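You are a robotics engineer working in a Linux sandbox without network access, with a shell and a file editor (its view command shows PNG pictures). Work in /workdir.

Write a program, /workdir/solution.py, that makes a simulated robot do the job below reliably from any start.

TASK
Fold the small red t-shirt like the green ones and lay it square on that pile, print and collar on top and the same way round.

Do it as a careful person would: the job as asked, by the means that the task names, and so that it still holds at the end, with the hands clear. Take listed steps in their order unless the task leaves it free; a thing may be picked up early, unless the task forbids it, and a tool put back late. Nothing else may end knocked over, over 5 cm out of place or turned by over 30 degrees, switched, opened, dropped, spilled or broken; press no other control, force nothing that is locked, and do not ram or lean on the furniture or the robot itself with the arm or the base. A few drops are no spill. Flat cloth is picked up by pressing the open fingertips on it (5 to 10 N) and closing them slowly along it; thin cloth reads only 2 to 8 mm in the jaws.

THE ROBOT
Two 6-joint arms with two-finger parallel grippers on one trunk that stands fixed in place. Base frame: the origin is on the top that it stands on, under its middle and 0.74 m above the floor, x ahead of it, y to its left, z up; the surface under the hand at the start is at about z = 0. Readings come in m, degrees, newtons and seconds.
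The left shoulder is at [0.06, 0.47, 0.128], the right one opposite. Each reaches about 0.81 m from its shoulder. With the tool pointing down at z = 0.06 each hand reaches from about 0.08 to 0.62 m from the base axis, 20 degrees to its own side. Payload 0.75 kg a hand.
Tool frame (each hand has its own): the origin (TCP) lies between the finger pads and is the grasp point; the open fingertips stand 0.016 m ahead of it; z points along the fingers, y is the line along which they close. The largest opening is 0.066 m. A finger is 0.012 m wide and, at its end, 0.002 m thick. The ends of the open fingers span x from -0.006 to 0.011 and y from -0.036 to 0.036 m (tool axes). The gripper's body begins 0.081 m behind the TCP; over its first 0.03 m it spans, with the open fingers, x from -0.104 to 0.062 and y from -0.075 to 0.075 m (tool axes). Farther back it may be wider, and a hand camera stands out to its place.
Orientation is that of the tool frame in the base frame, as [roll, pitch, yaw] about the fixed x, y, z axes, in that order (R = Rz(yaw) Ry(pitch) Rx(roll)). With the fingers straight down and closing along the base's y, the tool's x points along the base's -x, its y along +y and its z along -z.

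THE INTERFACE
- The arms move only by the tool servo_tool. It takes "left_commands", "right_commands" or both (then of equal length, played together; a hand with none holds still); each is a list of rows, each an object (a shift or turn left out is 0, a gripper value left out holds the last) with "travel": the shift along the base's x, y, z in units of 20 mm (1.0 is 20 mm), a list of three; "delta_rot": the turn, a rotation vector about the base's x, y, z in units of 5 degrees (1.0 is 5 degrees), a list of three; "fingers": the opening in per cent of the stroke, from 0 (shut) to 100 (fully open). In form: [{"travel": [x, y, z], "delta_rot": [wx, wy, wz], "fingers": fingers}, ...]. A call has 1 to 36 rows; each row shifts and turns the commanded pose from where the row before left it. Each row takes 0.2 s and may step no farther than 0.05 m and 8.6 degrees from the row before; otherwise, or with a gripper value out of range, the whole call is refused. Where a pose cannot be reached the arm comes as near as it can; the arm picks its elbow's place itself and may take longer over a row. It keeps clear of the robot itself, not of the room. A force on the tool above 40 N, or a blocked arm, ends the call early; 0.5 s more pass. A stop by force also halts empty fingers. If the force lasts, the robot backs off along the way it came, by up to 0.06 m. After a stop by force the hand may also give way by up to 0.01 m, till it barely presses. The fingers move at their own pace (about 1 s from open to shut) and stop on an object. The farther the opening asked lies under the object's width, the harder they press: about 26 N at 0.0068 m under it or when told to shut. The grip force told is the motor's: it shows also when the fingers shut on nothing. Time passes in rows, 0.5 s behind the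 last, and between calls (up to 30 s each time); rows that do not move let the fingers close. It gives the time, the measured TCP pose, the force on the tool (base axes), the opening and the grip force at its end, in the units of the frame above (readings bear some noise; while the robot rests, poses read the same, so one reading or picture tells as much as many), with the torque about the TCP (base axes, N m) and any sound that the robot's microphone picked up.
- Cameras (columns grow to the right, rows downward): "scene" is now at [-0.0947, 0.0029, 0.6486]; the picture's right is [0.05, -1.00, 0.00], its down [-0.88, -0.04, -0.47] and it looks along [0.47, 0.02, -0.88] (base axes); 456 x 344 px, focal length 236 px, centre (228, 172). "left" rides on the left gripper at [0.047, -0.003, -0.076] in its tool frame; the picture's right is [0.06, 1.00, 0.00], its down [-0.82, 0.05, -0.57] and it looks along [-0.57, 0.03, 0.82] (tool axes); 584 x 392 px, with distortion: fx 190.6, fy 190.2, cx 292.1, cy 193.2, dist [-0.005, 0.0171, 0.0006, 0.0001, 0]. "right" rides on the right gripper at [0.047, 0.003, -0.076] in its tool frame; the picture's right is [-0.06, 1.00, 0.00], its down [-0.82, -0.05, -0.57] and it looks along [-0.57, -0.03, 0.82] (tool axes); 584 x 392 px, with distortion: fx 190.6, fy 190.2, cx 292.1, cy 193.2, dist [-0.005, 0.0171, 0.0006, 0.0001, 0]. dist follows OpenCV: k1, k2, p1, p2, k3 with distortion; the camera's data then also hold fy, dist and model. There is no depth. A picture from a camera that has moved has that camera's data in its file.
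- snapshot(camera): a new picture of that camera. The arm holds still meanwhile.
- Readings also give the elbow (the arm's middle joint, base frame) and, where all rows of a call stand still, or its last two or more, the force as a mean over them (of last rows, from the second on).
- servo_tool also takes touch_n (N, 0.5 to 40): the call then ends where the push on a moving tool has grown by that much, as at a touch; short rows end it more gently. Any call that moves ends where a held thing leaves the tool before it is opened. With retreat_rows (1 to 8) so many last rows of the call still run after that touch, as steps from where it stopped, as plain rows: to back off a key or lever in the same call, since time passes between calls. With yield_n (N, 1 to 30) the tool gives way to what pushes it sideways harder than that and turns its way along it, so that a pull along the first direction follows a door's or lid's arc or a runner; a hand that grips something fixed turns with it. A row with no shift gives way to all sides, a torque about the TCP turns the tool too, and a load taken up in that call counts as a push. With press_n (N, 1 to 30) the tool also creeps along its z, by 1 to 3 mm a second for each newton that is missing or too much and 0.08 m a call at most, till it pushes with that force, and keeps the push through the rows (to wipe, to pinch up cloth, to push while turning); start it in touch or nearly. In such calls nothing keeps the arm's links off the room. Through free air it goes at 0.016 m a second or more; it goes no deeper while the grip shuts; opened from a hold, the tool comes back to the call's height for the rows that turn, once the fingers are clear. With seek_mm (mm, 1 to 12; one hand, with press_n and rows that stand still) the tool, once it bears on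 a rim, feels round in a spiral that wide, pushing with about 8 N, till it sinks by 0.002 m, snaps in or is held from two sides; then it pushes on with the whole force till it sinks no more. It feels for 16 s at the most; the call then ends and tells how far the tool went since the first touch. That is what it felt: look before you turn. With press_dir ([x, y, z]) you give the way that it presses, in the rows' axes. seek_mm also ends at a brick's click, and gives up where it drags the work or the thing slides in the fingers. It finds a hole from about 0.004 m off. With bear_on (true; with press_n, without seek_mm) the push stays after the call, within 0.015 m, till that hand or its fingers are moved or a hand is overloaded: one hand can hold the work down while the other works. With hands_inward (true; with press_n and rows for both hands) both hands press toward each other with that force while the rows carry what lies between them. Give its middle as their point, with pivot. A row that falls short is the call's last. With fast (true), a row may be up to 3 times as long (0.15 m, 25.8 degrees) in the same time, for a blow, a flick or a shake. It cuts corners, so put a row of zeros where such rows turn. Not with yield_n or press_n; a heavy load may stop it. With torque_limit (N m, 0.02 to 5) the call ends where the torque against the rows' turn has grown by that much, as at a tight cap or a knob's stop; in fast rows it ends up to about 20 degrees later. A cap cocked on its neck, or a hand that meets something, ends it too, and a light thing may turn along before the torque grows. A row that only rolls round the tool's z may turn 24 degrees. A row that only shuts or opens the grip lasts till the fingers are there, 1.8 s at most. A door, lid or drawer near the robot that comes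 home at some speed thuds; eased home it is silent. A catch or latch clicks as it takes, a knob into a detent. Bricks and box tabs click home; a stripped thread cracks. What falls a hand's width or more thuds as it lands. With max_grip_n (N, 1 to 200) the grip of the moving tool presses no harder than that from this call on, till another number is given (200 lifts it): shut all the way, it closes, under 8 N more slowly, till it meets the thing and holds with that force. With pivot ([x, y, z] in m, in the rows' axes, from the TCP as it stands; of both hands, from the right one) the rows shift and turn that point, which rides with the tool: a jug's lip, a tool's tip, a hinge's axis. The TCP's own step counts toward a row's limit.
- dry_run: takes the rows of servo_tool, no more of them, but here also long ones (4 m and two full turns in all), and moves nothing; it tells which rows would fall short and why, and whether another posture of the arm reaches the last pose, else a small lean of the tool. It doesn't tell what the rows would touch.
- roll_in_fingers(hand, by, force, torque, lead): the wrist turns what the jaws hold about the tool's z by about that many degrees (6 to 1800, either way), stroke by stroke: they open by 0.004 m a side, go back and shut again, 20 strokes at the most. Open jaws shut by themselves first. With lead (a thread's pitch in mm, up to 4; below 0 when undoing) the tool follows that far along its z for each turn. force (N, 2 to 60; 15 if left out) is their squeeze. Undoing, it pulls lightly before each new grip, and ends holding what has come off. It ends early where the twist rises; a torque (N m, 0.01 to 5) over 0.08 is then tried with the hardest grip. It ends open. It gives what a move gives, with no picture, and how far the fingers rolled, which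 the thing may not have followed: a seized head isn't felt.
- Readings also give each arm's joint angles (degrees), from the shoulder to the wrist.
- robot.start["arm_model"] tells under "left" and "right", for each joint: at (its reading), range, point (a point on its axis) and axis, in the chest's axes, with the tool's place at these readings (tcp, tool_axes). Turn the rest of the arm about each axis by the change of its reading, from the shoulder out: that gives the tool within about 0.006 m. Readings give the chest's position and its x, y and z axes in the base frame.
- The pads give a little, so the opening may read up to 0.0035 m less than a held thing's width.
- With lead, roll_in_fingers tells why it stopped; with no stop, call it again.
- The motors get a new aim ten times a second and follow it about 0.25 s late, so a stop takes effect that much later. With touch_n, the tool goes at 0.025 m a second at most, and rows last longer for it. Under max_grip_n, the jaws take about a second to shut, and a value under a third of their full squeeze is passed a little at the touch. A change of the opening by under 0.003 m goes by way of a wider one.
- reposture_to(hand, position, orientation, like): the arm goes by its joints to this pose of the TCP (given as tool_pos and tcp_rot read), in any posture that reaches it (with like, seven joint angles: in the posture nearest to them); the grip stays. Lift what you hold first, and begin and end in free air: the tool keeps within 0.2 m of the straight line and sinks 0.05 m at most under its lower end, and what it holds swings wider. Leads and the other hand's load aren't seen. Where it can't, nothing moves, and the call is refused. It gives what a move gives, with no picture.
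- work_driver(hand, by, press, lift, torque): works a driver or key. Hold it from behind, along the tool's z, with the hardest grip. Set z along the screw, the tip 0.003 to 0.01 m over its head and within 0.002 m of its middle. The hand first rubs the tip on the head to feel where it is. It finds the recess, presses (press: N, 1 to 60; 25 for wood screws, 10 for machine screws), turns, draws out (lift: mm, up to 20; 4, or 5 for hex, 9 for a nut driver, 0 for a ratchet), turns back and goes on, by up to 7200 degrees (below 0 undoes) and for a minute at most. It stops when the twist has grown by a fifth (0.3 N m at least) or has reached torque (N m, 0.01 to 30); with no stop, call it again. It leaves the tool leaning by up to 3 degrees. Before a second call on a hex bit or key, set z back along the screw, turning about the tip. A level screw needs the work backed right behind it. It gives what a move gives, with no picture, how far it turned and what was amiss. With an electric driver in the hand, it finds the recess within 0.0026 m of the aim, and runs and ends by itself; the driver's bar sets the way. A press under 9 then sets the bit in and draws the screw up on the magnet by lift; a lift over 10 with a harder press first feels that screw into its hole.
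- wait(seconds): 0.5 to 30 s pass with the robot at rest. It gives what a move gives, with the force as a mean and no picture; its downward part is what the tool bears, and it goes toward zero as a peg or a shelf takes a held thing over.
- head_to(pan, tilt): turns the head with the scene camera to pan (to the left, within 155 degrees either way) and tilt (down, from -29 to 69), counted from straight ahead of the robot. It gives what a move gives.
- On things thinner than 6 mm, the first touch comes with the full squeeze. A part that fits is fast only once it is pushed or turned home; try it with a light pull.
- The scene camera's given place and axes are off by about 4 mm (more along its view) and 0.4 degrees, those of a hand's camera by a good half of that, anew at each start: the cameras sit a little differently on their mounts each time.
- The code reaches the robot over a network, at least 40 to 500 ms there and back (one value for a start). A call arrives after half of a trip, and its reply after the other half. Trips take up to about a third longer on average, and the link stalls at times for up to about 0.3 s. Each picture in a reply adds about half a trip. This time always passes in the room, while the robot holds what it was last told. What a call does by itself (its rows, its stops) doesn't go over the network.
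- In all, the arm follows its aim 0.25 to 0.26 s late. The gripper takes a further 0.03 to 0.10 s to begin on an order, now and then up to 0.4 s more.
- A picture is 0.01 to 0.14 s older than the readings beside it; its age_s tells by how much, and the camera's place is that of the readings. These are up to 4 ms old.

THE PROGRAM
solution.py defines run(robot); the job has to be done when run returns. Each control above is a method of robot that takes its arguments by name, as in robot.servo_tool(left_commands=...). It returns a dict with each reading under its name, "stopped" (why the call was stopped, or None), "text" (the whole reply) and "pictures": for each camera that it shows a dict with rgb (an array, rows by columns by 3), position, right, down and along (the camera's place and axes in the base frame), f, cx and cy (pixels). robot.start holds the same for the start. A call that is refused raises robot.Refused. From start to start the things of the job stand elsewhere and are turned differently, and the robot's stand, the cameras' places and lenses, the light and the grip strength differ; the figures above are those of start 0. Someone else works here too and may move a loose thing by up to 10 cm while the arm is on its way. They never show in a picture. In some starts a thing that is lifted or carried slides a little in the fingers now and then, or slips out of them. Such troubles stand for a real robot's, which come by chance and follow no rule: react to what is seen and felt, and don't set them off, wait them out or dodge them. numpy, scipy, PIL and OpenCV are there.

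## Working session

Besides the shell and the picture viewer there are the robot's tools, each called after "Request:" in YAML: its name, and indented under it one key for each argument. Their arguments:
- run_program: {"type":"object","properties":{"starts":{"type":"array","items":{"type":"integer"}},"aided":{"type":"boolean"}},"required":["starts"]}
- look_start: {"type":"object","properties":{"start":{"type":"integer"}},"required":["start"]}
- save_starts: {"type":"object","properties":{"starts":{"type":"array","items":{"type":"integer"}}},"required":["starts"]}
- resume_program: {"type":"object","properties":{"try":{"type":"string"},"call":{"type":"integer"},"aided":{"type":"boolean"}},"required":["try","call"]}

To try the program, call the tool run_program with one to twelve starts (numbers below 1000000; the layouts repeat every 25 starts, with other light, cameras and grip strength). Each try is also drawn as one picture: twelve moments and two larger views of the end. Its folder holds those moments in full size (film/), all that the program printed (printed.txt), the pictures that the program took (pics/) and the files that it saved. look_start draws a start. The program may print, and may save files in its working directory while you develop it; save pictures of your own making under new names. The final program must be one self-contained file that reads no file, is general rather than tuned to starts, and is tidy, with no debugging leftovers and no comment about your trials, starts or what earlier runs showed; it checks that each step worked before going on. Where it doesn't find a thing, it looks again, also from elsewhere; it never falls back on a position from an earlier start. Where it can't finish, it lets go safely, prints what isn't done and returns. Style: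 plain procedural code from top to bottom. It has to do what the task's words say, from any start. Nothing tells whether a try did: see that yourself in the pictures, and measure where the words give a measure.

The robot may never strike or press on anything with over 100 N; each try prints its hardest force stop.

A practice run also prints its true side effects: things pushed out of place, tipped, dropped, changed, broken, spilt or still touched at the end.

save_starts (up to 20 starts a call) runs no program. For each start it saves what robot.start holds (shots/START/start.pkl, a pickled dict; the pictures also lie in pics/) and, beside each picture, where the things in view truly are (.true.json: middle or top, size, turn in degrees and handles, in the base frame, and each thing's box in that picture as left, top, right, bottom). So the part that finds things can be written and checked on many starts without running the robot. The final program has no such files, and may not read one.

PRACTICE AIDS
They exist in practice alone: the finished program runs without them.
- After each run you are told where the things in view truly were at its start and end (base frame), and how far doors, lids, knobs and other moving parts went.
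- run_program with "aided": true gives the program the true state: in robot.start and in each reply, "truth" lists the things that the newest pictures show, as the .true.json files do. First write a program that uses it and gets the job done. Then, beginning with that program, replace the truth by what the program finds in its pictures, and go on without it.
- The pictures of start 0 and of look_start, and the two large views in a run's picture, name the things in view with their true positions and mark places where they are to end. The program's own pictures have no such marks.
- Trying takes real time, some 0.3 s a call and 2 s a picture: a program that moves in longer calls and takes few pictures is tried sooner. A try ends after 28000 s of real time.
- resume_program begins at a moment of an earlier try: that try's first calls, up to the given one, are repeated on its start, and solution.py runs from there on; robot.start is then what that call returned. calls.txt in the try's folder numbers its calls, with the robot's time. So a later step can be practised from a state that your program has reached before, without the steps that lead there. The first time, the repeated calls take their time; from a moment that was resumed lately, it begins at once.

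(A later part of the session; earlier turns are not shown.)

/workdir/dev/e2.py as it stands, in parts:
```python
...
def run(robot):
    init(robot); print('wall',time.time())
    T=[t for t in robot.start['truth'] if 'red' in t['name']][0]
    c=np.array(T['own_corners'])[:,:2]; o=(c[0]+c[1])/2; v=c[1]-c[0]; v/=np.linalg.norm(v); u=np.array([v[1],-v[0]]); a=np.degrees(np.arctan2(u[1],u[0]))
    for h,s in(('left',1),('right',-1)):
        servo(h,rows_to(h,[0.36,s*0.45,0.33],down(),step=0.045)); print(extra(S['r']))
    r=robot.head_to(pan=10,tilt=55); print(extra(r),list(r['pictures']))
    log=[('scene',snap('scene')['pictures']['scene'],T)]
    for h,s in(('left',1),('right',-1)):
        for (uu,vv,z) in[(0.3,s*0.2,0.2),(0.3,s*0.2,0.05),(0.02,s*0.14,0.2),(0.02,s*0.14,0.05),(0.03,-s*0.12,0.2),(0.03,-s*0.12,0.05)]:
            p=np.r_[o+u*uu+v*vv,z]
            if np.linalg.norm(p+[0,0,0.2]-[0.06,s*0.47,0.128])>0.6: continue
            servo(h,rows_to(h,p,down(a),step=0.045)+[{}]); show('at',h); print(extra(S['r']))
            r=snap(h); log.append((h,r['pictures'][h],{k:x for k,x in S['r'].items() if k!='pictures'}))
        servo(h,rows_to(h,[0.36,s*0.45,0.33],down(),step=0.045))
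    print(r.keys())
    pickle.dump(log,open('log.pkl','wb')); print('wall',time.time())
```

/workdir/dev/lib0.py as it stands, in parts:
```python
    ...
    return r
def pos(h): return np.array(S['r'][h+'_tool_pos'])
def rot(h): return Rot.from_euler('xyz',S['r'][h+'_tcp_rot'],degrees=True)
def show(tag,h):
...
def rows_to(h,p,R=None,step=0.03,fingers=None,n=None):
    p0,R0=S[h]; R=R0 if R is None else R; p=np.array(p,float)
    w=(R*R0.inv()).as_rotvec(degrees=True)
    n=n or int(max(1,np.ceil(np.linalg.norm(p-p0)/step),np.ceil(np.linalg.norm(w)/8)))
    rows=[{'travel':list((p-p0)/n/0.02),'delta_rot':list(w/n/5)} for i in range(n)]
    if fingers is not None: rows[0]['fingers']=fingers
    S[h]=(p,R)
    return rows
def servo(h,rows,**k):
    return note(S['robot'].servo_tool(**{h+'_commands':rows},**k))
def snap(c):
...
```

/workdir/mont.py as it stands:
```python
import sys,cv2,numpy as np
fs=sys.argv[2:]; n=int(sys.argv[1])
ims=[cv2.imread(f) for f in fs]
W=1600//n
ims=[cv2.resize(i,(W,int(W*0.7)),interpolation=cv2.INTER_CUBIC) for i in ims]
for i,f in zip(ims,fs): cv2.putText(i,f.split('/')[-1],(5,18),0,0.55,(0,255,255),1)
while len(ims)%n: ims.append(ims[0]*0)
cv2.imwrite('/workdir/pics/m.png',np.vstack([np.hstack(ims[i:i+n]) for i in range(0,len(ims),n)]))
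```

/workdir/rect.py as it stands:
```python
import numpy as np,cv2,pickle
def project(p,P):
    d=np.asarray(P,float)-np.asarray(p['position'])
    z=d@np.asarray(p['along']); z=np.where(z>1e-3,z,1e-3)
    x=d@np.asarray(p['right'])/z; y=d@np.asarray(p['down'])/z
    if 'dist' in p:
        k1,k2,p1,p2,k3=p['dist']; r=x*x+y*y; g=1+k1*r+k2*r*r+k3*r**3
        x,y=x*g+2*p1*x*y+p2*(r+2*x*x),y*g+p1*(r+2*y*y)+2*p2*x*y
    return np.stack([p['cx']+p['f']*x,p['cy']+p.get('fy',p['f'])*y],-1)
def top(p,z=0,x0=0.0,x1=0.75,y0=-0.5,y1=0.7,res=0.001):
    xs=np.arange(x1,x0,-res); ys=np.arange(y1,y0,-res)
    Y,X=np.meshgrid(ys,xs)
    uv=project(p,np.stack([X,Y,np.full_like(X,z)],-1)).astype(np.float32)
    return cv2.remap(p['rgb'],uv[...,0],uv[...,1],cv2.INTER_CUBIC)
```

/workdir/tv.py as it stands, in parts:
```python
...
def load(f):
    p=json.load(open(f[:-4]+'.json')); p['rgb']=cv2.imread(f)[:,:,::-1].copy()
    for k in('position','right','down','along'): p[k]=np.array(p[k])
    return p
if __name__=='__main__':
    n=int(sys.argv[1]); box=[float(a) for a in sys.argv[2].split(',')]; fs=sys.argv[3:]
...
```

```bash
cd /workdir; cat > cal.py <<'E'
import pickle,numpy as np,cv2
from scipy.optimize import least_squares
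from scipy.spatial.transform import Rotation as Rot
from rect import *
def rays(p,uv):
    K=np.array([[p['f'],0,p['cx']],[0,p.get('fy',p['f']),p['cy']],[0,0,1]])
    xy=cv2.undistortPoints(np.asarray(uv,float).reshape(-1,1,2),K,np.array(p.get('dist',np.zeros(5)),float)).reshape(-1,2)
    return xy[:,:1]*p['right']+xy[:,1:]*p['down']+p['along']
def edge(p):
    f=cv2.GaussianBlur(p['rgb'].astype(np.float32),(0,0),0.7); f=cv2.resize(f,None,fx=3,fy=3,interpolation=cv2.INTER_LINEAR)
    r,g,b=f.transpose(2,0,1)
    red=((g<0.62*r)&(r>45)).astype(np.uint8)
    n,l,st,_=cv2.connectedComponentsWithStats(red); red=np.isin(l,[i for i in range(1,n) if st[i,4]>6000]).astype(np.uint8)
    dark=cv2.dilate(((r<70)&(red==0)|(r<1.1*b)).astype(np.uint8),np.ones((15,15)))
    cs,_=cv2.findContours(red,cv2.RETR_LIST,cv2.CHAIN_APPROX_NONE); c=np.vstack(cs)[:,0]
    ok=(dark[c[:,1],c[:,0]]==0)&(c.min(1)>6)&(c[:,0]<red.shape[1]-7)&(c[:,1]<red.shape[0]-7)
    return (c[ok][::5]+0.5)/3-0.5
def poly(q):
    h=np.array([[0,0.1665],[q[0],q[1]],[q[2],q[3]],[0.346,0.2523],[q[4],q[5]],[q[6],q[7]],[q[8],0.03],[0.4345,0.0001]])
    return np.vstack([h,h[::-1]*[1,-1]])
def sd(P,G):
    A=G;B=np.roll(G,-1,0);d=B-A
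    t=np.clip(((P[:,None]-A)*d).sum(-1)/(d*d).sum(-1),0,1); e=P[:,None]-A-t[...,None]*d
    D=np.linalg.norm(e,axis=-1); i=D.argmin(1); k=np.arange(len(P))
    return D[k,i]*np.sign(d[i,0]*e[k,i,1]-d[i,1]*e[k,i,0])
q=np.array([0.26,0.1665,0.25,0.205,0.405,0.135,0.45,0.053,0.437])
if __name__=='__main__':
  for it in range(2):
    allp=[]
    for s in(0,2,7,12):
        log=pickle.load(open(f'runs/004_start{s}/log.pkl','rb')); T=log[0][2]
        c=np.array(T['own_corners'])[:,:2]; o=(c[0]+c[1])/2; v=c[1]-c[0]+c[2]-c[3]; v/=np.linalg.norm(v); u=np.array([v[1],-v[0]])
        for h,p,r in log:
            d=rays(p,edge(p)); tip=np.array(r[h+'_tool_pos'])-[0,0,0.016] if h!='scene' else p['position']
            def pts(x):
                R=Rot.from_rotvec(x[3:]); C=tip+R.apply(p['position']-tip)+x[:3]; D=R.apply(d); t=(0.002-C[2])/np.minimum(D[:,2],-0.05)
                P=C[:2]+D[:,:2]*t[:,None]-o
                return np.c_[P@u,P@v],t
            def f(x):
                P,t=pts(x); return np.r_[sd(P,poly(q))/t*190/2,x[:3]/0.01,x[3:]/0.1]
            x=least_squares(f,np.zeros(6),loss='soft_l1',x_scale=[.01]*3+[.05]*3).x
            x=least_squares(f,x,loss='cauchy',x_scale=[.01]*3+[.05]*3).x
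            if h!='scene': allp.append(pts(x)[0])
            if it: print(s,h,np.round(tip,2),'dpos mm',np.round(x[:3]*1000,1),'drot',np.round(np.degrees(x[3:]),1),'res px %.2f'%np.median(np.abs(2*f(x))),len(d), np.round((pts(x*0)[0]-pts(x)[0]).mean(0)*1000,1) if h=='scene' else '')
    P=np.vstack(allp); q=least_squares(lambda q:sd(P,poly(q))*1000,q,loss='cauchy').x
  print(np.round(q,4))
E
python3 cal.py; cd runs/004_start7/pics; python3 /workdir/mont.py 3 $(ls 0*_*.png | tail -9)
```

```text
0 scene [-0.09  0.01  0.66] dpos mm [1.5 1.7 0.7] drot [-0.   0.2 -0.1] res px 0.20 270 [ 1.2 -1.1]
0 left [0.38 0.18 0.18] dpos mm [ 1.4  2.1 -0.8] drot [-2.6  0.1 -4.9] res px 0.50 221 
0 left [0.38 0.17 0.04] dpos mm [ 1.6 -1.7  1.9] drot [-3.9  0.1 -5. ] res px 0.68 271 
0 left [0.14 0.02 0.18] dpos mm [-4.9 -0.2  5.2] drot [-1.1  0.6 -2.6] res px 0.16 437 
0 left [0.14 0.02 0.04] dpos mm [-4.  -1.   0.2] drot [-1.  -0.1 -2.6] res px 0.26 513 
0 right [ 0.52 -0.21  0.03] dpos mm [ 5.  -0.4  3. ] drot [-0.6  4.6  3.9] res px 0.59 282 
0 right [ 0.25 -0.25  0.19] dpos mm [ 5.6 -7.3  1.7] drot [-3.4 -0.3 -1.5] res px 0.16 466 
0 right [ 0.24 -0.25  0.04] dpos mm [ 4.4 -7.8  1. ] drot [-2.5  0.1 -0.3] res px 0.19 464 
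0 right [ 0.16 -0.    0.19] dpos mm [ 7.5 -4.9  0.8] drot [-3.  -2.1 -2.2] res px 0.16 432 
0 right [ 0.16 -0.    0.04] dpos mm [ 7.6 -6.2 -1.1] drot [-3.  -2.2 -1.1] res px 0.20 528 
2 scene [-0.09  0.01  0.66] dpos mm [ 0.7 -1.7  5.8] drot [-0.   0.3 -0.2] res px 0.25 276 [0.7 3.5]
2 left [0.44 0.18 0.18] dpos mm [ 4.2 -0.7 -3.8] drot [ 0.6 -1.7 -3. ] res px 0.40 213 
2 left [0.45 0.18 0.04] dpos mm [ 6.8 -2.6 -1.4] drot [-1.8  0.1 -5. ] res px 0.57 313 
2 left [0.17 0.11 0.18] dpos mm [ 4.5 -0.7 -2.1] drot [ 1.1 -2.2 -0.4] res px 0.14 477 
2 left [0.17 0.11 0.04] dpos mm [ 4.9  1.2 -6.6] drot [ 0.3 -2.6 -1.4] res px 0.30 522 
2 right [ 0.45 -0.22  0.18] dpos mm [ 0.4 -3.2 -3.3] drot [0.1 1.  2.2] res px 0.43 221 
2 right [ 0.45 -0.22  0.04] dpos mm [ 4.8 -2.5 -0.2] drot [4.1 4.  4.2] res px 0.84 355 
2 right [ 0.17 -0.17  0.18] dpos mm [ 4.1 -5.8  0.7] drot [-1.9  0.6 -0.7] res px 0.15 465 
2 right [ 0.17 -0.17  0.04] dpos mm [ 5.7 -4.8 58.3] drot [ 3.1  8.9 -0.1] res px 1.06 592 
2 right [0.17 0.09 0.03] dpos mm [ 3.7 -1.8  0.7] drot [-5.8 -0.6 -1.1] res px 1.63 788 
7 scene [-0.09  0.01  0.66] dpos mm [-6.1 -0.1  2. ] drot [ 0.  -0.1  0.1] res px 0.23 185 [ 3.4 -2.3]
7 left [0.48 0.36 0.18] dpos mm [-4.   1.   1.8] drot [-0.4 -1.4 -1.8] res px 0.40 228 
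7 left [0.48 0.37 0.04] dpos mm [ 0.5 -0.8  5.4] drot [-3.   1.  -3.3] res px 0.54 269 
7 left [0.21 0.28 0.18] dpos mm [-3.1  1.   6.5] drot [ 0.4 -0.6  1.1] res px 0.15 473 
7 left [0.21 0.28 0.03] dpos mm [-3.   1.5  0.5] drot [-0.5 -1.3  0.5] res px 0.29 466 
7 left [0.25 0.02 0.18] dpos mm [-3.9 -3.5  4.7] drot [ 0.8 -0.8  1.4] res px 0.14 425 
7 left [0.25 0.02 0.03] dpos mm [-3.2 -3.4  0.8] drot [ 0.7 -1.3  1. ] res px 0.15 497 
7 right [ 0.24 -0.01  0.19] dpos mm [-0.   1.1 -0.1] drot [-0.7 -1.9  3. ] res px 0.17 445 
7 right [ 0.24 -0.01  0.04] dpos mm [ 0.5  0.2 -2.3] drot [-0.4 -2.1  4. ] res px 0.18 461 
12 scene [-0.09  0.01  0.66] dpos mm [-9.8 -0.2  8.8] drot [-0.1  0.1 -0.5] res px 0.24 225 [5.7 4.9]
12 left [0.42 0.23 0.18] dpos mm [3.4 5.7 2.1] drot [-4.5  4.  -1.3] res px 0.55 235 
12 left [0.43 0.23 0.04] dpos mm [1.8 4.6 6. ] drot [-6.7  5.1 -1.3] res px 0.65 274 
12 left [0.15 0.14 0.18] dpos mm [-5.7  7.5  6.9] drot [-0.5  3.7  1.2] res px 0.17 473 
12 left [0.15 0.14 0.04] dpos mm [-4.1  8.4  4.1] drot [-0.9  2.7  2.6] res px 0.20 455 
12 right [ 0.47 -0.17  0.19] dpos mm [ 5.2 -3.8 -6.5] drot [4.  2.9 6.3] res px 0.62 246 
12 right [ 0.47 -0.17  0.04] dpos mm [ 4.5 -1.  -1.8] drot [3.9 2.5 4.8] res px 1.22 312 
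12 right [ 0.18 -0.14  0.18] dpos mm [-1.6 -7.7 -1.4] drot [0.9 3.7 4.6] res px 0.18 414 
12 right [ 0.18 -0.14  0.04] dpos mm [ 2.  -9.2 -2.2] drot [1.3 2.9 2.9] res px 0.45 457 
[0.2634 0.1655 0.2485 0.2044 0.3904 0.1694 0.4438 0.0491 0.433 ]
```

View /workdir/pics/m.png

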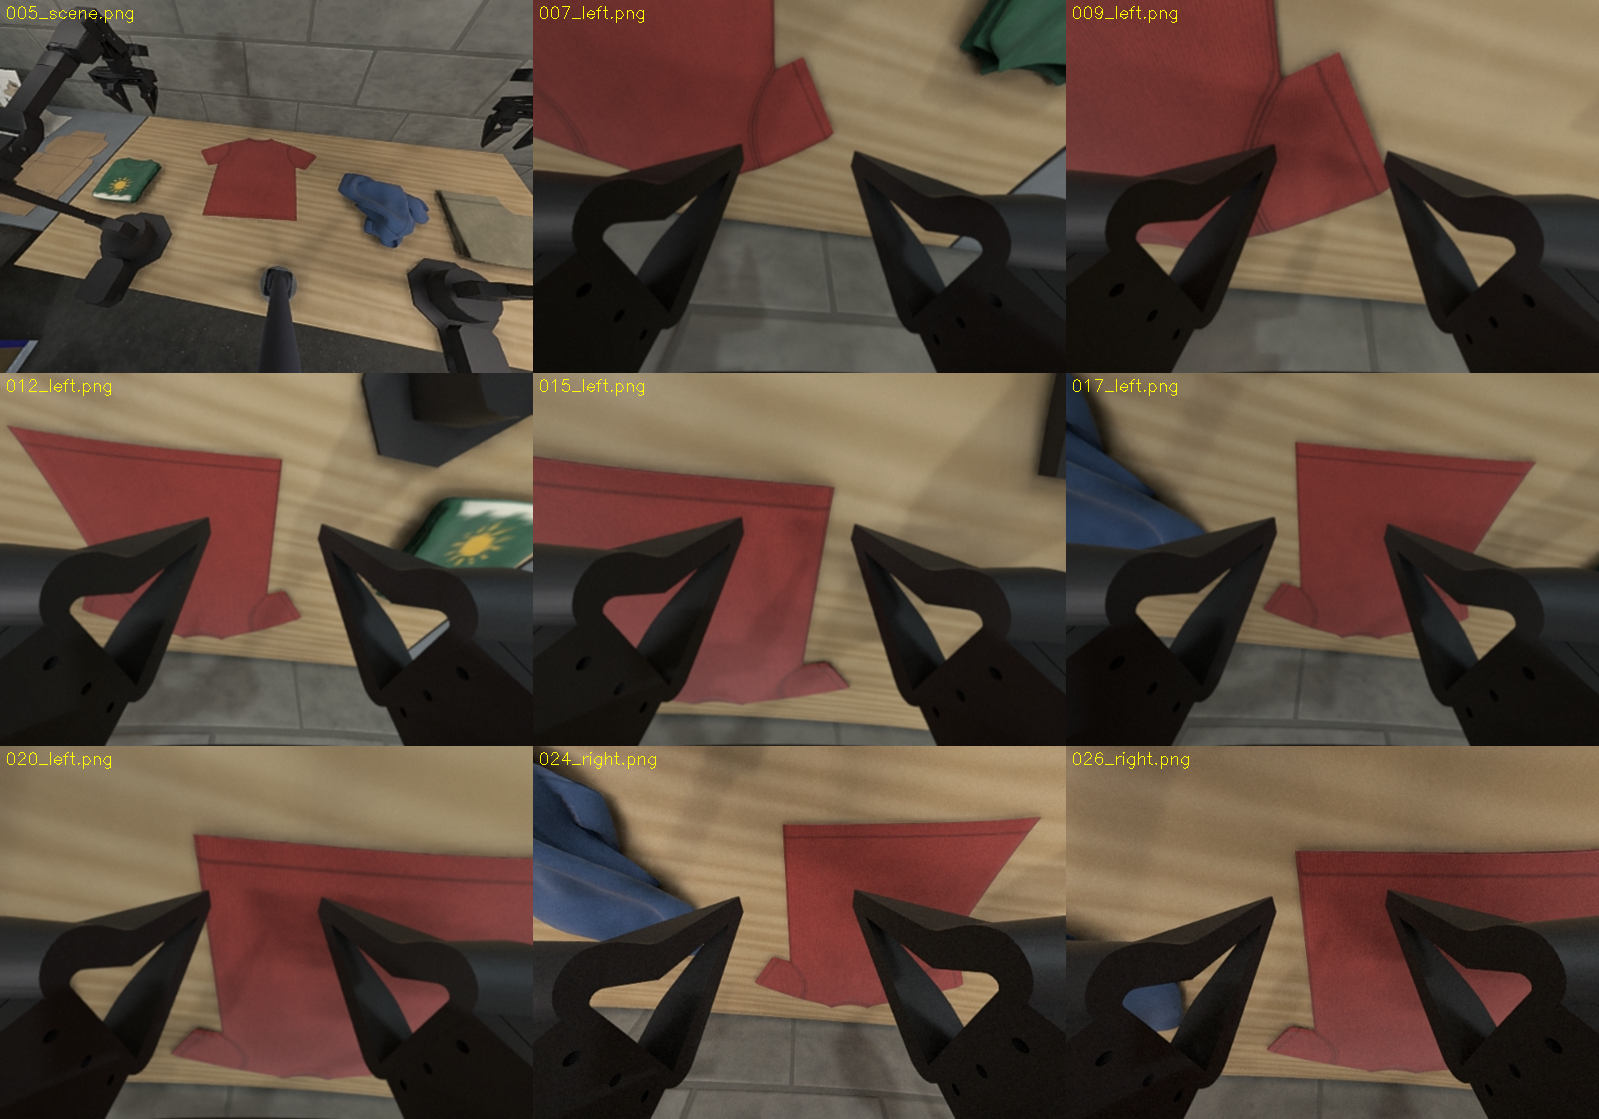

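```bash
cd /workdir; cat > dev/base.py <<'E'
"""Fold the red t-shirt like the green ones and lay it on their pile."""
import cv2
import numpy as np
from scipy.ndimage import map_coordinates
from scipy.optimize import least_squares
from scipy.spatial.transform import Rotation

SIDE = {"left": 1, "right": -1}
HAND = {1: "left", -1: "right"}
UP = np.array([0.0, 0.0, 1.0])
TIP = 0.016            # the fingertips stand this far ahead of the TCP
WRIST = 0.216          # from the fingertips back to the wrist's middle
REACH = 0.592          # from the shoulder to the wrist, with a margin
CELL = 0.002           # cell size of the top view of the table
MAP_X = np.arange(0.0, 0.85, CELL)
MAP_Y = np.arange(-0.6, 0.95, CELL)

state = {}             # the last readings and each hand's commanded pose


# ---------------------------------------------------------------- geometry

def unit(vector):
    return vector / np.linalg.norm(vector)


def at_height(point, z):
    return np.array([point[0], point[1], z])


def heading(angle):
    return np.array([np.cos(angle), np.sin(angle), 0.0])


def pointing_down(facing):
    """Fingers down, closing across `facing`, with the hand's camera looking along it."""
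    return Rotation.from_matrix(np.column_stack([-facing, np.cross(UP, facing), -UP]))


def leaned(turn, toward, degrees):
    """Swing the fingertips toward a level direction."""
    return Rotation.from_rotvec(np.cross(toward, UP) * np.radians(degrees)) * turn


def shoulder(hand):
    return state["shoulder"][hand]


def stretch(hand, tip, turn):
    return np.linalg.norm(tip - WRIST * turn.apply(UP) - shoulder(hand))


def within_reach(hand, tip, turn, toward=None):
    """Lean the tool, away from its shoulder unless told otherwise, till the arm reaches."""
    if toward is None:
        toward = unit(at_height(tip - shoulder(hand), 0))
    for degrees in range(90):
        if stretch(hand, tip, leaned(turn, toward, degrees)) <= REACH:
            return leaned(turn, toward, degrees)
    raise RuntimeError("the shirt is out of reach")


# ---------------------------------------------------------------- moving

def measured(hand):
    """Fingertip position and tool orientation, as the motors read them."""
    turn = Rotation.from_euler("xyz", state["reading"][hand + "_tcp_rot"], degrees=True)
    return np.array(state["reading"][hand + "_tool_pos"]) + TIP * turn.apply(UP), turn


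def opening(hand):
    return state["reading"][hand + "_width"]


def move(robot, paths, step=0.045, rest=0):
    """Take the hands together through their lists of (fingertip, orientation, opening)."""
    rows = {hand: [] for hand in paths}
    for goals in zip(*paths.values()):
        shifts, spins = {}, {}
        for hand, (tip, turn, _) in zip(paths, goals):
            last_tip, last_turn = state[hand]
            shifts[hand] = tip - last_tip - TIP * (turn.apply(UP) - last_turn.apply(UP))
            spins[hand] = (turn * last_turn.inv()).as_rotvec(degrees=True)
            state[hand] = (tip, turn)
        count = 1 + int(max(max(np.linalg.norm(shifts[hand]) / step, np.linalg.norm(spins[hand]) / 8.4)
                            for hand in paths))
        for hand, (_, _, width) in zip(paths, goals):
            row = {"travel": (shifts[hand] / count / 0.02).tolist(), "delta_rot": (spins[hand] / count / 5).tolist()}
            if width is not None:
                row["fingers"] = float(np.clip(100 * width / 0.066, 0, 100))
            rows[hand] += [row] * count
    for hand in paths:
        rows[hand] += [{}] * rest
    for first in range(0, max(map(len, rows.values())), 36):
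        reply = robot.servo_tool(**{hand + "_commands": rows[hand][first:first + 36] for hand in paths})
        state["reading"] = reply
        if reply["stopped"]:
            break
    arrived = not reply["stopped"] and all(np.linalg.norm(measured(hand)[0] - state[hand][0]) < 0.04 for hand in paths)
    if not arrived:
        for hand in paths:
            state[hand] = measured(hand)
    return arrived


def set_fingers(robot, hands, widths, rest=0):
    move(robot, {hand: [(*state[hand], width) for width in widths] for hand in hands}, rest=rest)


def park(robot):
    """Raise the hands and take them to the sides, out of the scene camera's way."""
    paths = {}
    for hand, side in SIDE.items():
        tip, turn = state[hand]
        above = at_height(tip, max(tip[2], 0.13))
        aside = np.array([0.38, side * 0.42, 0.30])
        paths[hand] = [(above, within_reach(hand, above, turn), None)]
        paths[hand] += route(hand, paths[hand][0], (aside, pointing_down(heading(0))), None)
    return move(robot, paths)


def wrist_roll(hand, tip, turn):
    """The tool's turn about the vertical, counted from the arm's own direction, and its lean."""
    lean = Rotation.align_vectors([turn.apply(UP)], [-UP])[0]
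    facing = (lean.inv() * turn).apply([-1, 0, 0])
    outward = tip - shoulder(hand)
    return np.arctan2(np.cross(outward, facing)[2], outward @ facing), lean.as_rotvec()


def route(hand, start, goal, width, count=8):
    """Waypoints along a straight line that turn the wrist the way round that it can go."""
    roll_a, lean_a = wrist_roll(hand, *start[:2])
    roll_b, lean_b = wrist_roll(hand, *goal[:2])
    path = []
    for t in np.linspace(0, 1, count + 1)[1:]:
        tip = start[0] + t * (goal[0] - start[0])
        outward = tip - shoulder(hand)
        facing = heading(np.arctan2(outward[1], outward[0]) + roll_a + t * (roll_b - roll_a))
        turn = Rotation.from_rotvec(lean_a + t * (lean_b - lean_a)) * pointing_down(facing)
        path.append((tip, within_reach(hand, tip, turn), width))
    return path


# ---------------------------------------------------------------- seeing

def redness(rgb):
    r, g, b = cv2.split(cv2.GaussianBlur(rgb.astype(np.float32), (0, 0), 0.6))
    return (r - 2 * g + np.minimum(b, g)) / (r + 15) - 0.26


def greenness(rgb):
    r, g, b = cv2.split(cv2.GaussianBlur(rgb.astype(np.float32), (0, 0), 0.6))
    return (g - np.maximum(r, 0.9 * b)) / (g + 15) - 0.08


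def pixels_of(picture, points):
    """Where points of the base frame show in a picture of the scene camera."""
    offset = points - picture["position"]
    depth = np.maximum(offset @ picture["along"], 1e-3)
    return np.stack([picture["cx"] + picture["f"] * (offset @ picture["right"]) / depth,
                     picture["cy"] + picture["f"] * (offset @ picture["down"]) / depth], axis=-1)


def rays_of(picture, pixels):
    lens = np.array([[picture["f"], 0, picture["cx"]], [0, picture.get("fy", picture["f"]), picture["cy"]], [0, 0, 1]])
    flat = cv2.undistortPoints(np.array(pixels, float).reshape(-1, 1, 2), lens,
                               np.array(picture.get("dist", np.zeros(5)), float))[:, 0]
    return flat[:, :1] * picture["right"] + flat[:, 1:] * picture["down"] + picture["along"]


def take_picture(robot, camera):
    return robot.snapshot(camera=camera)["pictures"][camera]


def red_patch(picture, height):
    """The largest red patch seen from above: its cells, its outline and a map of distances to that outline."""
    grid = np.stack(np.broadcast_arrays(MAP_X[:, None], MAP_Y[None, :], height), axis=-1)
    pixels = pixels_of(picture, grid).astype(np.float32)
    mask = cv2.remap(redness(picture["rgb"]), pixels, None, cv2.INTER_LINEAR, borderValue=-1) > 0
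    mask = cv2.morphologyEx(mask.astype(np.uint8), cv2.MORPH_OPEN, np.ones((3, 3)))
    contours = cv2.findContours(mask, cv2.RETR_EXTERNAL, cv2.CHAIN_APPROX_NONE)[0]
    contour = max(contours, key=cv2.contourArea, default=None)
    if contour is None or cv2.contourArea(contour) * CELL ** 2 < 0.012:
        return None
    mask = cv2.drawContours(np.zeros_like(mask), [contour], 0, 1, -1)
    outside = cv2.distanceTransform(1 - mask, cv2.DIST_L2, 5)
    inside = cv2.distanceTransform(mask, cv2.DIST_L2, 5)
    distance = cv2.GaussianBlur(np.where(mask, 0.5 - inside, outside - 0.5) * CELL, (0, 0), 1.2)
    return {"cells": grid[mask > 0], "outline": grid[contour[:, 0, 1], contour[:, 0, 0]], "distance": distance,
            "height": height}


def distance_to(patch, points):
    """Distance from a patch's outline: below zero inside it."""
    cells = [(points[:, 0] - MAP_X[0]) / CELL, (points[:, 1] - MAP_Y[0]) / CELL]
    return map_coordinates(patch["distance"], cells, order=1, mode="nearest", output=float)


def find_shirt(robot, height):
    """Look for the red shirt with the hands out of the way, turning the head if need be."""
    park(robot)
    for pan, tilt in ((10, 55), (-15, 55), (35, 50), (0, 40)):
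        state["reading"] = robot.head_to(pan=pan, tilt=tilt)
        picture = take_picture(robot, "scene")
        patch = red_patch(picture, height)
        if patch is not None:
            pixels = pixels_of(picture, patch["outline"])
            if (pixels > 4).all() and (pixels < np.array(picture["rgb"].shape[1::-1]) - 5).all():
                return patch
    raise RuntimeError("the red shirt is not in view")


def spread_shirt(patch):
    """Axes and landmarks of the spread shirt, found from its mirror symmetry."""
    middle = patch["cells"].mean(axis=0)
    rim = patch["outline"] - middle

    def asymmetry(angle):
        across = np.cross(UP, heading(angle))
        return np.abs(distance_to(patch, middle + rim - 2 * np.outer(rim @ across, across))).mean()

    angle = min(np.radians(np.arange(-90, 90, 0.5)), key=asymmetry)
    along = heading(angle)
    across = np.cross(UP, along)
    if rim[np.argmax(np.abs(rim @ across))] @ along < 0:
        along, across = -along, -across
    u, v = rim @ along, rim @ across
    hem = np.median(u[(u < 0) & (np.abs(v) < 0.5 * v.max())]) - CELL / 2
    half_width = np.median(np.abs(v[(u > 0.8 * hem) & (u < 0.2 * hem)])) + CELL / 2
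    return {"hem": at_height(middle + hem * along, 0), "along": along, "across": across,
            "length": u.max() - hem, "half_width": half_width, "span": np.ptp(v),
            "cuff": np.mean([u[v.argmax()], u[v.argmin()]]) - hem, "asymmetry": asymmetry(angle)}


def edge_along(patch, start, direction):
    """Where a line from a point inside a patch leaves it."""
    line = start + np.outer(np.arange(0, 0.5, 0.001), direction)
    inside = np.flatnonzero(distance_to(patch, line) < 0)
    if len(inside) == 0:
        raise RuntimeError("the shirt does not lie as expected")
    return at_height(line[inside[-1]], 0)


def hand_error(robot, hand, patch):
    """How far the hand truly is from its reading: match the shirt's outline in its camera to the scene's."""
    picture = take_picture(robot, hand)
    rgb = cv2.GaussianBlur(picture["rgb"], (0, 0), 1.0).astype(np.float32)
    red = cv2.morphologyEx((redness(picture["rgb"]) > 0).astype(np.uint8), cv2.MORPH_OPEN, np.ones((5, 5)))
    wood = (rgb[..., 0] > 1.15 * rgb[..., 2]) & (rgb[..., 0] > 55)
    other = cv2.morphologyEx((~wood & (red == 0)).astype(np.uint8), cv2.MORPH_OPEN, np.ones((3, 3)))
    other[[0, -1]] = other[:, [0, -1]] = 1
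    edge = (red > cv2.erode(red, np.ones((3, 3)))) & (cv2.dilate(other, np.ones((11, 11))) == 0)
    pixels = np.argwhere(edge)[:, ::-1]
    if len(pixels) < 100:
        return None
    rays = rays_of(picture, pixels[::1 + len(pixels) // 400])
    tip = measured(hand)[0]

    def misfit(error):
        spin = Rotation.from_rotvec(error[3:])
        eye = tip + error[:3] + spin.apply(picture["position"] - tip)
        turned = spin.apply(rays)
        depth = (patch["height"] - eye[2]) / np.minimum(turned[:, 2], -0.1)
        gaps = distance_to(patch, eye + turned * depth[:, None]) / (0.002 + 0.05 * depth ** 2)
        return np.concatenate([gaps, error[:3] / 0.004, error[3:] / 0.02])

    def softened(error):
        terms = misfit(error)
        terms[:-6] /= (1 + terms[:-6] ** 2) ** 0.3
        return terms

    error = least_squares(softened, np.zeros(6), x_scale=[0.005] * 3 + [0.03] * 3, max_nfev=30).x
    matched = np.mean(np.abs(misfit(error)[:-6]) < 2)
    log("hand_error", hand, np.round(error[:3] * 1000, 1), np.round(np.degrees(error[3:]), 1), round(matched, 2), len(pixels))
    if matched < 0.6 or np.linalg.norm(error[:3]) > 0.028:
        return None
    return error[:3], Rotation.from_rotvec(error[3:])
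E
cat > dev/dbg.py <<'E'


# ---- development only
import os, time, pickle
_log=open('log.txt','w'); _t0=time.time(); _n=[0]; _rec=[]
def log(*a):
    print(*a,file=_log,flush=True)
class _Spy:
    def __init__(s,r): s._r=r; s.start=r.start; s.Refused=r.Refused
    def __getattr__(s,n):
        f=getattr(s._r,n)
        def g(**k):
            r=f(**k); _n[0]+=1
            ex=[l for l in r['text'].split('\n') if not l.startswith(('left','right','chest','head','clock','taken'))]
            m='#%d %s t=%s real=%d'%(_n[0],n,r.get('clock'),time.time()-_t0)
            if n=='snapshot':
                m+=' '+k['camera']; _rec.append((_n[0],k['camera'],r['pictures'][k['camera']],{a:b for a,b in state['reading'].items() if a!='pictures'},r.get('truth')))
            for h in SIDE:
                if h+'_commands' in k:
                    R=Rotation.from_euler('xyz',r[h+'_tcp_rot'],degrees=True); tip=np.array(r[h+'_tool_pos'])+TIP*R.apply(UP)
                    m+=' | %s n=%d tip %s lag %s F %s w %.1f'%(h[0],len(k[h+'_commands']),np.round(tip*1000).astype(int),np.round((tip-state[h][0])*1000).astype(int),r[h+'_contact_force'],r[h+'_width']*1000)
            log(m,*ex)
            return r
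        return g
_run=run
def run(robot):
    log(os.getcwd())
    try: _run(_Spy(robot))
    except Exception:
        import traceback; log(traceback.format_exc()); print(traceback.format_exc()[-300:])
    finally: pickle.dump(_rec,open('rec.pkl','wb'))
E
cat > t1.py <<'E'
import pickle,time
exec(open('dev/base.py').read())
log=print
for s in(0,2,7,12):
    L=pickle.load(open(f'runs/004_start{s}/log.pkl','rb')); T=L[0][2]
    t=time.time(); P=red_patch(L[0][1],0.002); sh=spread_shirt(P); print(s,{k:np.round(v,4) for k,v in sh.items()},np.mean(T['own_corners'][:2],0),time.time()-t)
    for h,p,r in L[1:]:
        state['reading']=r; take_picture=lambda a,b:p
        t=time.time(); hand_error(None,h,P)
    print(time.time()-t)
E
python3 t1.py
```

```text
0 {'hem': array([ 0.176 , -0.1225,  0.    ]), 'along': array([0.9367, 0.3502, 0.    ]), 'across': array([-0.3502,  0.9367,  0.    ]), 'length': np.float64(0.4444), 'half_width': np.float64(0.1654), 'span': np.float64(0.5101), 'cuff': np.float64(0.3362), 'asymmetry': np.float64(0.0012)} [ 0.1745 -0.121   0.002 ] 0.09380221366882324
hand_error left [-0.1 -1.5 -0.8] [-0.8  0.2 -1.5] 1.0 483
hand_error left [ 1.8 -1.8  1.1] [-1.   0.9 -1.5] 1.0 590
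hand_error left [-4.9 -2.9  6.1] [-0.9  0.5 -2.4] 0.9 961
hand_error left [-2.5 -2.4 -3.1] [-0.3 -0.4 -2.5] 0.83 1055
hand_error right [ 6.5 -4.4 -1.1] [-2.3  3.8 -1.4] 0.98 619
hand_error right [ 5.1 -8.5  0.7] [-3.2 -0.7 -1.6] 1.0 931
hand_error right [ 5.3 -8.1 -1.2] [-2.9 -0.4 -0.4] 0.89 955
hand_error right [ 7.4 -7.   1.9] [-2.8 -2.2 -1.9] 0.96 914
hand_error right [ 8.9 -8.6 -0.1] [-2.7 -2.  -0.9] 0.99 1022
0.010903358459472656
2 {'hem': array([ 0.1494, -0.0278,  0.    ]), 'along': array([0.9997, 0.0262, 0.    ]), 'across': array([-0.0262,  0.9997,  0.    ]), 'length': np.float64(0.4421), 'half_width': np.float64(0.1647), 'span': np.float64(0.5064), 'cuff': np.float64(0.3357), 'asymmetry': np.float64(0.001)} [ 0.1485 -0.0305  0.002 ] 0.08678984642028809
hand_error left [ 5.1  1.8 -3.9] [ 2.2 -1.1  0.6] 0.81 598
hand_error left [ 8.5  4.1 -3.3] [-0.   2.2 -0.9] 0.87 748
hand_error left [ 4.3  0.3 -2.2] [ 1.4 -2.3 -0.1] 0.98 976
hand_error left [ 5.3  1.7 -6.8] [ 1.1 -2.5 -1.1] 0.83 1050
hand_error right [ 0.6  1.5 -4.3] [-1.1  0.9 -0.2] 1.0 464
hand_error right [ 6.6  0.5 -4. ] [ 0.3  4.4 -0.4] 0.86 765
hand_error right [ 3.7 -1.  -1.2] [-2.   0.2 -0.7] 1.0 928
hand_error right [ 4.9 -0.9 -2.4] [-1.7  0.4 -0.4] 0.94 915
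hand_error right [ 5.  -3.3 -2.1] [-2.  -0.  -0.4] 0.97 1083
0.01537322998046875
7 {'hem': array([0.2138, 0.1315, 0.    ]), 'along': array([0.9945, 0.1045, 0.    ]), 'across': array([-0.1045,  0.9945,  0.    ]), 'length': np.float64(0.4377), 'half_width': np.float64(0.1644), 'span': np.float64(0.5035), 'cuff': np.float64(0.332), 'asymmetry': np.float64(0.001)} [0.209  0.1325 0.002 ] 0.060151100158691406
hand_error left [ 3.9 -0.4 -1.5] [ 0.2 -0.   0.8] 1.0 480
hand_error left [ 6.5 -1.1 -0.3] [-0.9  1.9  1.1] 0.98 566
hand_error left [ 1.5 -0.9  4. ] [ 0.3 -0.7  1. ] 1.0 962
hand_error left [ 2.  -2.   1.3] [ 0.2 -0.9  0.6] 1.0 854
hand_error left [-0.2 -1.3  5.1] [ 0.2 -0.8  1. ] 1.0 863
hand_error left [ 0.6 -2.   3.2] [ 0.3 -0.8  0.8] 1.0 898
hand_error right [ 3.2  1.5 -0.2] [-1.  -1.9  2.6] 1.0 877
hand_error right [3.6 1.1 1.3] [-0.8 -1.6  3.6] 0.99 851
0.02038121223449707
12 {'hem': array([0.1558, 0.0013, 0.    ]), 'along': array([0.9925, 0.1219, 0.    ]), 'across': array([-0.1219,  0.9925,  0.    ]), 'length': np.float64(0.4378), 'half_width': np.float64(0.1633), 'span': np.float64(0.5023), 'cuff': np.float64(0.3316), 'asymmetry': np.float64(0.0013)} [ 0.148  -0.0025  0.002 ] 0.08167290687561035
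hand_error left [-3.5  4.3 -0.2] [-2.3  1.3  1.4] 1.0 497
hand_error left [2.2 7.7 0. ] [-2.4  2.   2.5] 0.99 559
hand_error left [-0.4  7.5  3.4] [-0.2  3.4  1.9] 1.0 926
hand_error left [3.1 9.7 0.7] [-0.1  2.5  3.2] 1.0 884
hand_error right [ 4.5  6.2 -3. ] [3.1 1.6 6.1] 1.0 541
hand_error right [11.3  6.2 -7.4] [1.4 2.8 1.5] 0.98 649
hand_error right [ 5.1  1.3 -3.8] [0.4 3.5 4.5] 1.0 814
hand_error right [10.5 -0.9 -3.7] [0.1 2.9 3. ] 1.0 866
0.019770383834838867
```

```bash
cd /workdir; python3 - <<'E'
s=open('dev/base.py').read()
i=s.index('def hand_error')
s=s[:i]+'''def rim_rays(picture):
    """Sight lines to the places where red cloth borders on the bare table."""
    score = redness(picture["rgb"])
    rgb = cv2.GaussianBlur(picture["rgb"], (0, 0), 0.8).astype(np.float32)
    red = cv2.morphologyEx((score > 0).astype(np.uint8), cv2.MORPH_OPEN, np.ones((3, 3)))
    wood = (rgb[..., 0] > 1.15 * rgb[..., 2]) & (rgb[..., 0] > 55)
    other = cv2.morphologyEx((~wood & (red == 0)).astype(np.uint8), cv2.MORPH_OPEN, np.ones((2, 2)))
    other[[0, -1]] = other[:, [0, -1]] = 1
    rim = (red > cv2.erode(red, np.ones((3, 3)))) & (cv2.dilate(other, np.ones((7, 7))) == 0)
    slope = np.stack(np.gradient(score), axis=-1)[rim]
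    refined = np.argwhere(rim) - np.clip(slope * (score[rim] / ((slope ** 2).sum(axis=1) + 1e-6))[:, None], -1, 1)
    return rays_of(picture, refined[::1 + len(refined) // 400, ::-1]) if len(refined) >= 30 else None


def hand_error(robot, hand, patch):
    """How far the hand truly is from its reading: match the shirt's outline in its camera to the scene's."""
    picture = take_picture(robot, hand)
    rays = rim_rays(picture)
    if rays is None:
        return None
    tip = measured(hand)[0]

    def gaps(error):
        spin = Rotation.from_rotvec(error[3:])
        eye = tip + error[:3] + spin.apply(picture["position"] - tip)
        turned = spin.apply(rays)
        depth = (patch["height"] - eye[2]) / np.minimum(turned[:, 2], -0.1)
        return distance_to(patch, eye + turned * depth[:, None]) / (0.002 + 0.05 * depth ** 2)

    def misfit(error):
        terms = gaps(error)
        return np.concatenate([terms / (1 + terms ** 2) ** 0.3, error[:3] / 0.004, error[3:] / 0.02])

    error = least_squares(misfit, np.zeros(6), x_scale=[0.005] * 3 + [0.03] * 3, max_nfev=30).x
    matched = np.mean(np.abs(gaps(error)) < 2)
    log("hand_error", hand, np.round(error[:3] * 1000, 1), np.round(np.degrees(error[3:]), 1), round(matched, 2))
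    if matched < 0.55 or np.linalg.norm(error[:3]) > 0.028:
        return None
    return error[:3], Rotation.from_rotvec(error[3:])


def shifted(points, pivot, shift):
    """Points after a slide over the table; `shift` is x, y and a turn about the pivot."""
    return pivot + at_height(shift, 0) + Rotation.from_rotvec(shift[2] * UP).apply(points - pivot)


def track(robot, patch, pivot, out, guess):
    """How the part of the shirt that stays on the table, inside the pivot, has slid since `patch` was seen."""
    picture = take_picture(robot, "scene")
    rays = rim_rays(picture)
    if rays is None:
        return guess
    seen = picture["position"] + rays * ((patch["height"] - picture["position"][2]) / rays[:, 2:])

    def misfit(shift, scale):
        before = pivot + Rotation.from_rotvec(-shift[2] * UP).apply(seen - pivot - at_height(shift, 0))
        terms = distance_to(patch, before) / scale
        return np.concatenate([terms / (1 + terms ** 2) ** 0.4, (shift - guess) / [0.02, 0.02, 0.05]])

    shift = guess
    seen = seen[(seen - shifted(pivot, pivot, guess)) @ Rotation.from_rotvec(guess[2] * UP).apply(out) < -0.02]
    for scale in (0.02, 0.006, 0.002):
        shift = least_squares(misfit, shift, args=(scale,), x_scale=[0.01, 0.01, 0.05], max_nfev=20).x
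    log("track", np.round(guess, 3), np.round(shift, 3), len(seen), np.mean(np.abs(misfit(shift, 0.002)) < 1).round(2))
    return shift
'''
open('dev/base.py','w').write(s)
E
cat > dev/fold.py <<'E'


# ---------------------------------------------------------------- handling the cloth

def travel(robot, goals, width):
    """Take the hands through free air to poses just over the cloth."""
    paths = {}
    for hand, (tip, turn) in goals.items():
        paths[hand] = route(hand, state[hand], (tip + 0.08 * UP, turn), width)
        paths[hand].append((tip, within_reach(hand, tip, turn), None))
    if not move(robot, paths):
        raise RuntimeError("the way to the shirt is blocked")


def press(robot, goals, depth, force):
    """Set the fingertips on the cloth; the arms are soft, so a command below it presses."""
    move(robot, {hand: [(tip - depth * UP, turn, None)] for hand, (tip, turn) in goals.items()}, step=0.01)
    for _ in range(3):
        missing = {hand: force - state["reading"][hand + "_contact_force"][2] for hand in goals}
        if max(missing.values()) < 0.3 * force:
            break
        move(robot, {hand: [(state[hand][0] - np.clip(0.002 * missing[hand], 0, 0.008) * UP, state[hand][1], None)]
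                     for hand in goals})


def slide(robot, patch, shift):
    """Draw the shirt over the table with fingertips pressed on its leading edge."""
    way = unit(shift)
    spot = edge_along(patch, patch["cells"].mean(axis=0), way) - 0.03 * way
    hand = min(SIDE, key=lambda name: np.linalg.norm(spot - shoulder(name)))
    outward = unit(at_height(spot - shoulder(hand), 0))
    turn = within_reach(hand, spot + shift, within_reach(hand, spot, pointing_down(outward)))
    travel(robot, {hand: (spot + 0.035 * UP, turn)}, 0.02)
    press(robot, {hand: (spot, turn)}, 0.006, 4)
    move(robot, {hand: [(state[hand][0] + shift, turn, None)]}, step=0.015)
    move(robot, {hand: [(state[hand][0] + 0.03 * UP, turn, None)]})


def pinch_pose(hand, edge, out, facing, bite):
    """The pose that sets one finger `bite` inside an edge and the other outside it."""
    tip = edge + (P["over"] - bite) / 2 * out
    turn = leaned(pointing_down(facing), -out, P["tilt"])
    sideways = facing * np.sign(facing @ (tip - shoulder(hand)))
    return tip, turn, sideways


def pinch(robot, patch, grips, out, bite, spread=0):
    """Pinch up an edge at each hand's (place, facing). Gives the hands' errors, or None if it did not work."""
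    goals, errors = {}, {}
    width = bite + P["over"]
    for hand, (edge, facing) in grips.items():
        tip, turn, sideways = pinch_pose(hand, edge, out, facing, bite)
        goals[hand] = (tip, within_reach(hand, tip + 0.01 * sideways, leaned(turn, sideways, spread), sideways))
    travel(robot, {hand: (tip + 0.04 * UP, turn) for hand, (tip, turn) in goals.items()}, width)
    for hand, (tip, turn) in goals.items():
        found = hand_error(robot, hand, patch)
        if found is None:
            return None
        errors[hand] = at_height(found[0], 0)
        goals[hand] = (tip - errors[hand], found[1].inv() * turn)
    move(robot, {hand: [(tip + 0.018 * UP, turn, None)] for hand, (tip, turn) in goals.items()}, step=0.01)
    press(robot, {hand: (tip - at_height(measured(hand)[0] - tip, 0), turn) for hand, (tip, turn) in goals.items()},
          0.011, 6)
    for hand in grips: take_picture(robot, hand)
    set_fingers(robot, grips, np.linspace(width, 0, 7)[1:], rest=1)
    for hand in grips: take_picture(robot, hand)
    for hand in grips:
        errors[hand][2] = 0.002 - measured(hand)[0][2]
    if min(opening(hand) for hand in grips) < 0.0006:
        set_fingers(robot, grips, np.linspace(0, width, 4)[1:])
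        return None
    return errors


def turn_over(robot, errors, radii, crease, out, height):
    """Carry the held edge in an arc over the crease, set it down and let go."""
    paths, leaving = {}, {}
    for hand, radius in radii.items():
        tip, turn = measured(hand)[0] + errors[hand], state[hand][1]
        offset = (tip - crease) @ out
        foot = at_height(tip - offset * out, 0) - errors[hand]
        start = np.arccos(np.clip(offset / radius, -1, 1))
        swing = P["lay"] - np.degrees(np.arcsin(turn.apply(UP) @ out))
        paths[hand] = []
        for t in np.linspace(0, 1, 13)[1:]:
            angle = start + t * (np.pi - start)
            rise = max(np.hypot(height, 0.8 * radius * np.sin(angle)), tip[2] * (1 - 1.5 * t))
            point = foot + radius * np.cos(angle) * out + rise * UP
            paths[hand].append((point, within_reach(hand, point, leaned(turn, out, t * swing)), None))
    move(robot, paths)
    move(robot, {hand: [(2 * state[hand][0] - measured(hand)[0], state[hand][1], None)] for hand in radii})
    held = min(opening(hand) for hand in radii) >= 0.0006
    take_picture(robot, "scene")
    for hand in radii: take_picture(robot, hand)
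    for hand in radii:
        tip, turn = state[hand]
        leaving[hand] = [(tip, turn, 0.012), (tip, turn, 0.024)]
        for ahead, rise in ((0.015, 0.003), (0.03, 0.008), (0.045, 0.025)):
            point = tip - ahead * out + rise * UP
            leaving[hand].append((point, within_reach(hand, point, turn), None))
    move(robot, leaving)
    return held


def hem_corner(shirt, side):
    return shirt["hem"] + 0.018 * shirt["along"] + side * shirt["half_width"] * shirt["across"]


def beyond_reach(corner, side):
    """How far a hem corner has to come toward the arm of the other side for an upright pinch."""
    offset = corner - shoulder(HAND[-side])
    return side * offset[1] - np.sqrt((0.578 - WRIST * np.sin(np.radians(P["tilt"]))) ** 2 - offset[0] ** 2)


def fold_side(robot, patch, shirt, side, width, first):
    """Fold one side in with both hands, at the cuff and the hem corner, after drawing the shirt within their reach."""
    near, far = HAND[side], HAND[-side]
    along, out = shirt["along"], side * shirt["across"]
    chest = shirt["hem"] + (shirt["cuff"] - 0.018) * along
    grips = {near: (edge_along(patch, chest, out), along),
             far: (edge_along(patch, shirt["hem"] + 0.018 * along, out), along)}
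    errors = pinch(robot, patch, grips, out, P["bite"])
    if errors is None:
        return None
    crease = shirt["hem"] + width / 2 * out
    shift = track(robot, patch, crease, out, at_height(0.01 * out, 0))
    held = {hand: at_height(measured(hand)[0] + errors[hand], 0) for hand in grips}
    radii = {hand: (held[hand] - shifted(crease, crease, shift)) @ Rotation.from_rotvec(shift[2] * UP).apply(out)
             for hand in grips}
    log("radii", radii, {hand: (grips[hand][0] - crease) @ out - P["bite"] for hand in grips})

    at_hem = max(0, beyond_reach(hem_corner(shirt, -side), -side) + 0.02) if first else 0
    at_chest = max(0, -side * chest[1])
    at_hem, at_chest = max(at_hem, at_chest - 0.05), max(at_chest, at_hem - 0.05)
    if max(at_hem, at_chest) > 0.02:
        ahead = np.clip(0.165 - (shirt["hem"] + at_hem * out)[0], -0.3 * at_hem, 0.3 * at_hem)
        goal = at_height(at_hem * out + ahead * along, side * (at_chest - at_hem) / shirt["cuff"])
        paths = {}
        for hand in grips:
            tip, turn = state[hand]
            end = shifted(held[hand] - at_height(shift, 0) - 0.02 * out, crease, goal)
            paths[hand] = []
            for t in np.linspace(0, 1, 4 + int(max(at_hem, at_chest) / 0.03))[1:]:
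                point = held[hand] + t * (end - held[hand]) + 0.06 * min(1, 2 * t) * UP - errors[hand]
                paths[hand].append((point, within_reach(hand, point, Rotation.from_rotvec(t * goal[2] * UP) * turn), None))
        move(robot, paths)
        shift = track(robot, patch, crease, out, goal)
    spin = Rotation.from_rotvec(shift[2] * UP)
    turn_over(robot, errors, radii, shifted(crease, crease, shift), spin.apply(out), 0.014)
    return dict(shirt, hem=shifted(shirt["hem"], crease, shift), along=spin.apply(along), across=spin.apply(shirt["across"]))


def fold_hem(robot, patch, shirt, length):
    along, across = shirt["along"], shirt["across"]
    middle = at_height(patch["cells"].mean(axis=0), 0)
    grips = {hand: (edge_along(patch, middle + 0.058 * side * across, -along), side * across) for hand, side in SIDE.items()}
    grips = {hand: (edge, -facing) for hand, (edge, facing) in grips.items()}
    errors = pinch(robot, patch, grips, -along, P["bite"] + 0.008, spread=32)
    if errors is None:
        return None
    crease = middle + (((patch["outline"] - middle) @ along).max() - length) * along
    shift = track(robot, patch, crease, -along, at_height(-0.01 * along, 0))
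    held = {hand: at_height(measured(hand)[0] + errors[hand], 0) for hand in grips}
    radii = {hand: (shifted(crease, crease, shift) - held[hand]) @ along for hand in grips}
    log("radii", radii, {hand: (crease - grips[hand][0]) @ along - P["bite"] - 0.008 for hand in grips})
    move(robot, {hand: [(held[hand] + 0.14 * UP - errors[hand], state[hand][1], None)] for hand in grips}, step=0.025)
    shift = track(robot, patch, crease, -along, at_height(-0.07 * along, 0))
    spin = Rotation.from_rotvec(shift[2] * UP)
    turn_over(robot, errors, radii, shifted(crease, crease, shift), -spin.apply(along), 0.022)
    return True


def run(robot):
    state["reading"] = robot.start
    state["shoulder"] = {hand: np.add(robot.start["chest position"], robot.start["arm_model"][hand]["point"][1])
                         for hand in SIDE}
    for hand in SIDE:
        state[hand] = measured(hand)
    variant(robot)
    patch = find_shirt(robot, 0.002)
    shirt = spread_shirt(patch)
    side = min((1, -1), key=lambda s: beyond_reach(hem_corner(shirt, s), s))
    shift = np.array([max(0, 0.135 - min(hem_corner(shirt, side)[0], shirt["hem"][0])),
                      -side * max(0, beyond_reach(hem_corner(shirt, side), side)), 0])
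    log("side", side, "slide", shift)
    if np.linalg.norm(shift) > 0.004:
        slide(robot, patch, shift + 0.015 * unit(shift))
        patch = find_shirt(robot, 0.002)
        shirt = spread_shirt(patch)
    log(shirt)
    for first in (True, False):
        for attempt in range(2):
            done = fold_side(robot, patch, shirt, side, 0.186, first)
            patch = find_shirt(robot, 0.003)
            if done: break
        else: return
        shirt, side = done, -side
    fold_hem(robot, patch, shirt, 0.229)
    patch = find_shirt(robot, 0.008)
    inspect(robot, patch)
E
cat > dev/var.py <<'E'


P={}
def variant(robot):
    fs=[235.7,232.7,235.5,230.1,177.9,171.6,178.1,174.2,200.4,232.2,183.2,172.6,195.2]
    k=int(np.argmin(np.abs(np.array(fs)-robot.start['pictures']['scene']['f'])))
    P.update([dict(bite=0.030,over=-0.004,tilt=0),dict(bite=0.02,over=0.008,tilt=8),dict(bite=0.022,over=0.008,tilt=0)][k%3],lay=35)
    log('variant',k,P)
def inspect(robot,patch,z=0.0):
    c=patch['cells'].mean(axis=0)
    goal=(at_height(c,0.13+z)+[0.0,0.03,0],leaned(pointing_down(heading(-np.pi/2)),heading(np.pi/2),15))
    move(robot,{'left':route('left',state['left'],goal,0.066)}); take_picture(robot,'left')
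E
cat > build.sh <<'E'
cat dev/base.py dev/fold.py dev/var.py dev/dbg.py > solution.py; python3 -m py_compile solution.py && echo built; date
E
sh build.sh
```

```text
built
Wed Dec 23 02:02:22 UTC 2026
```

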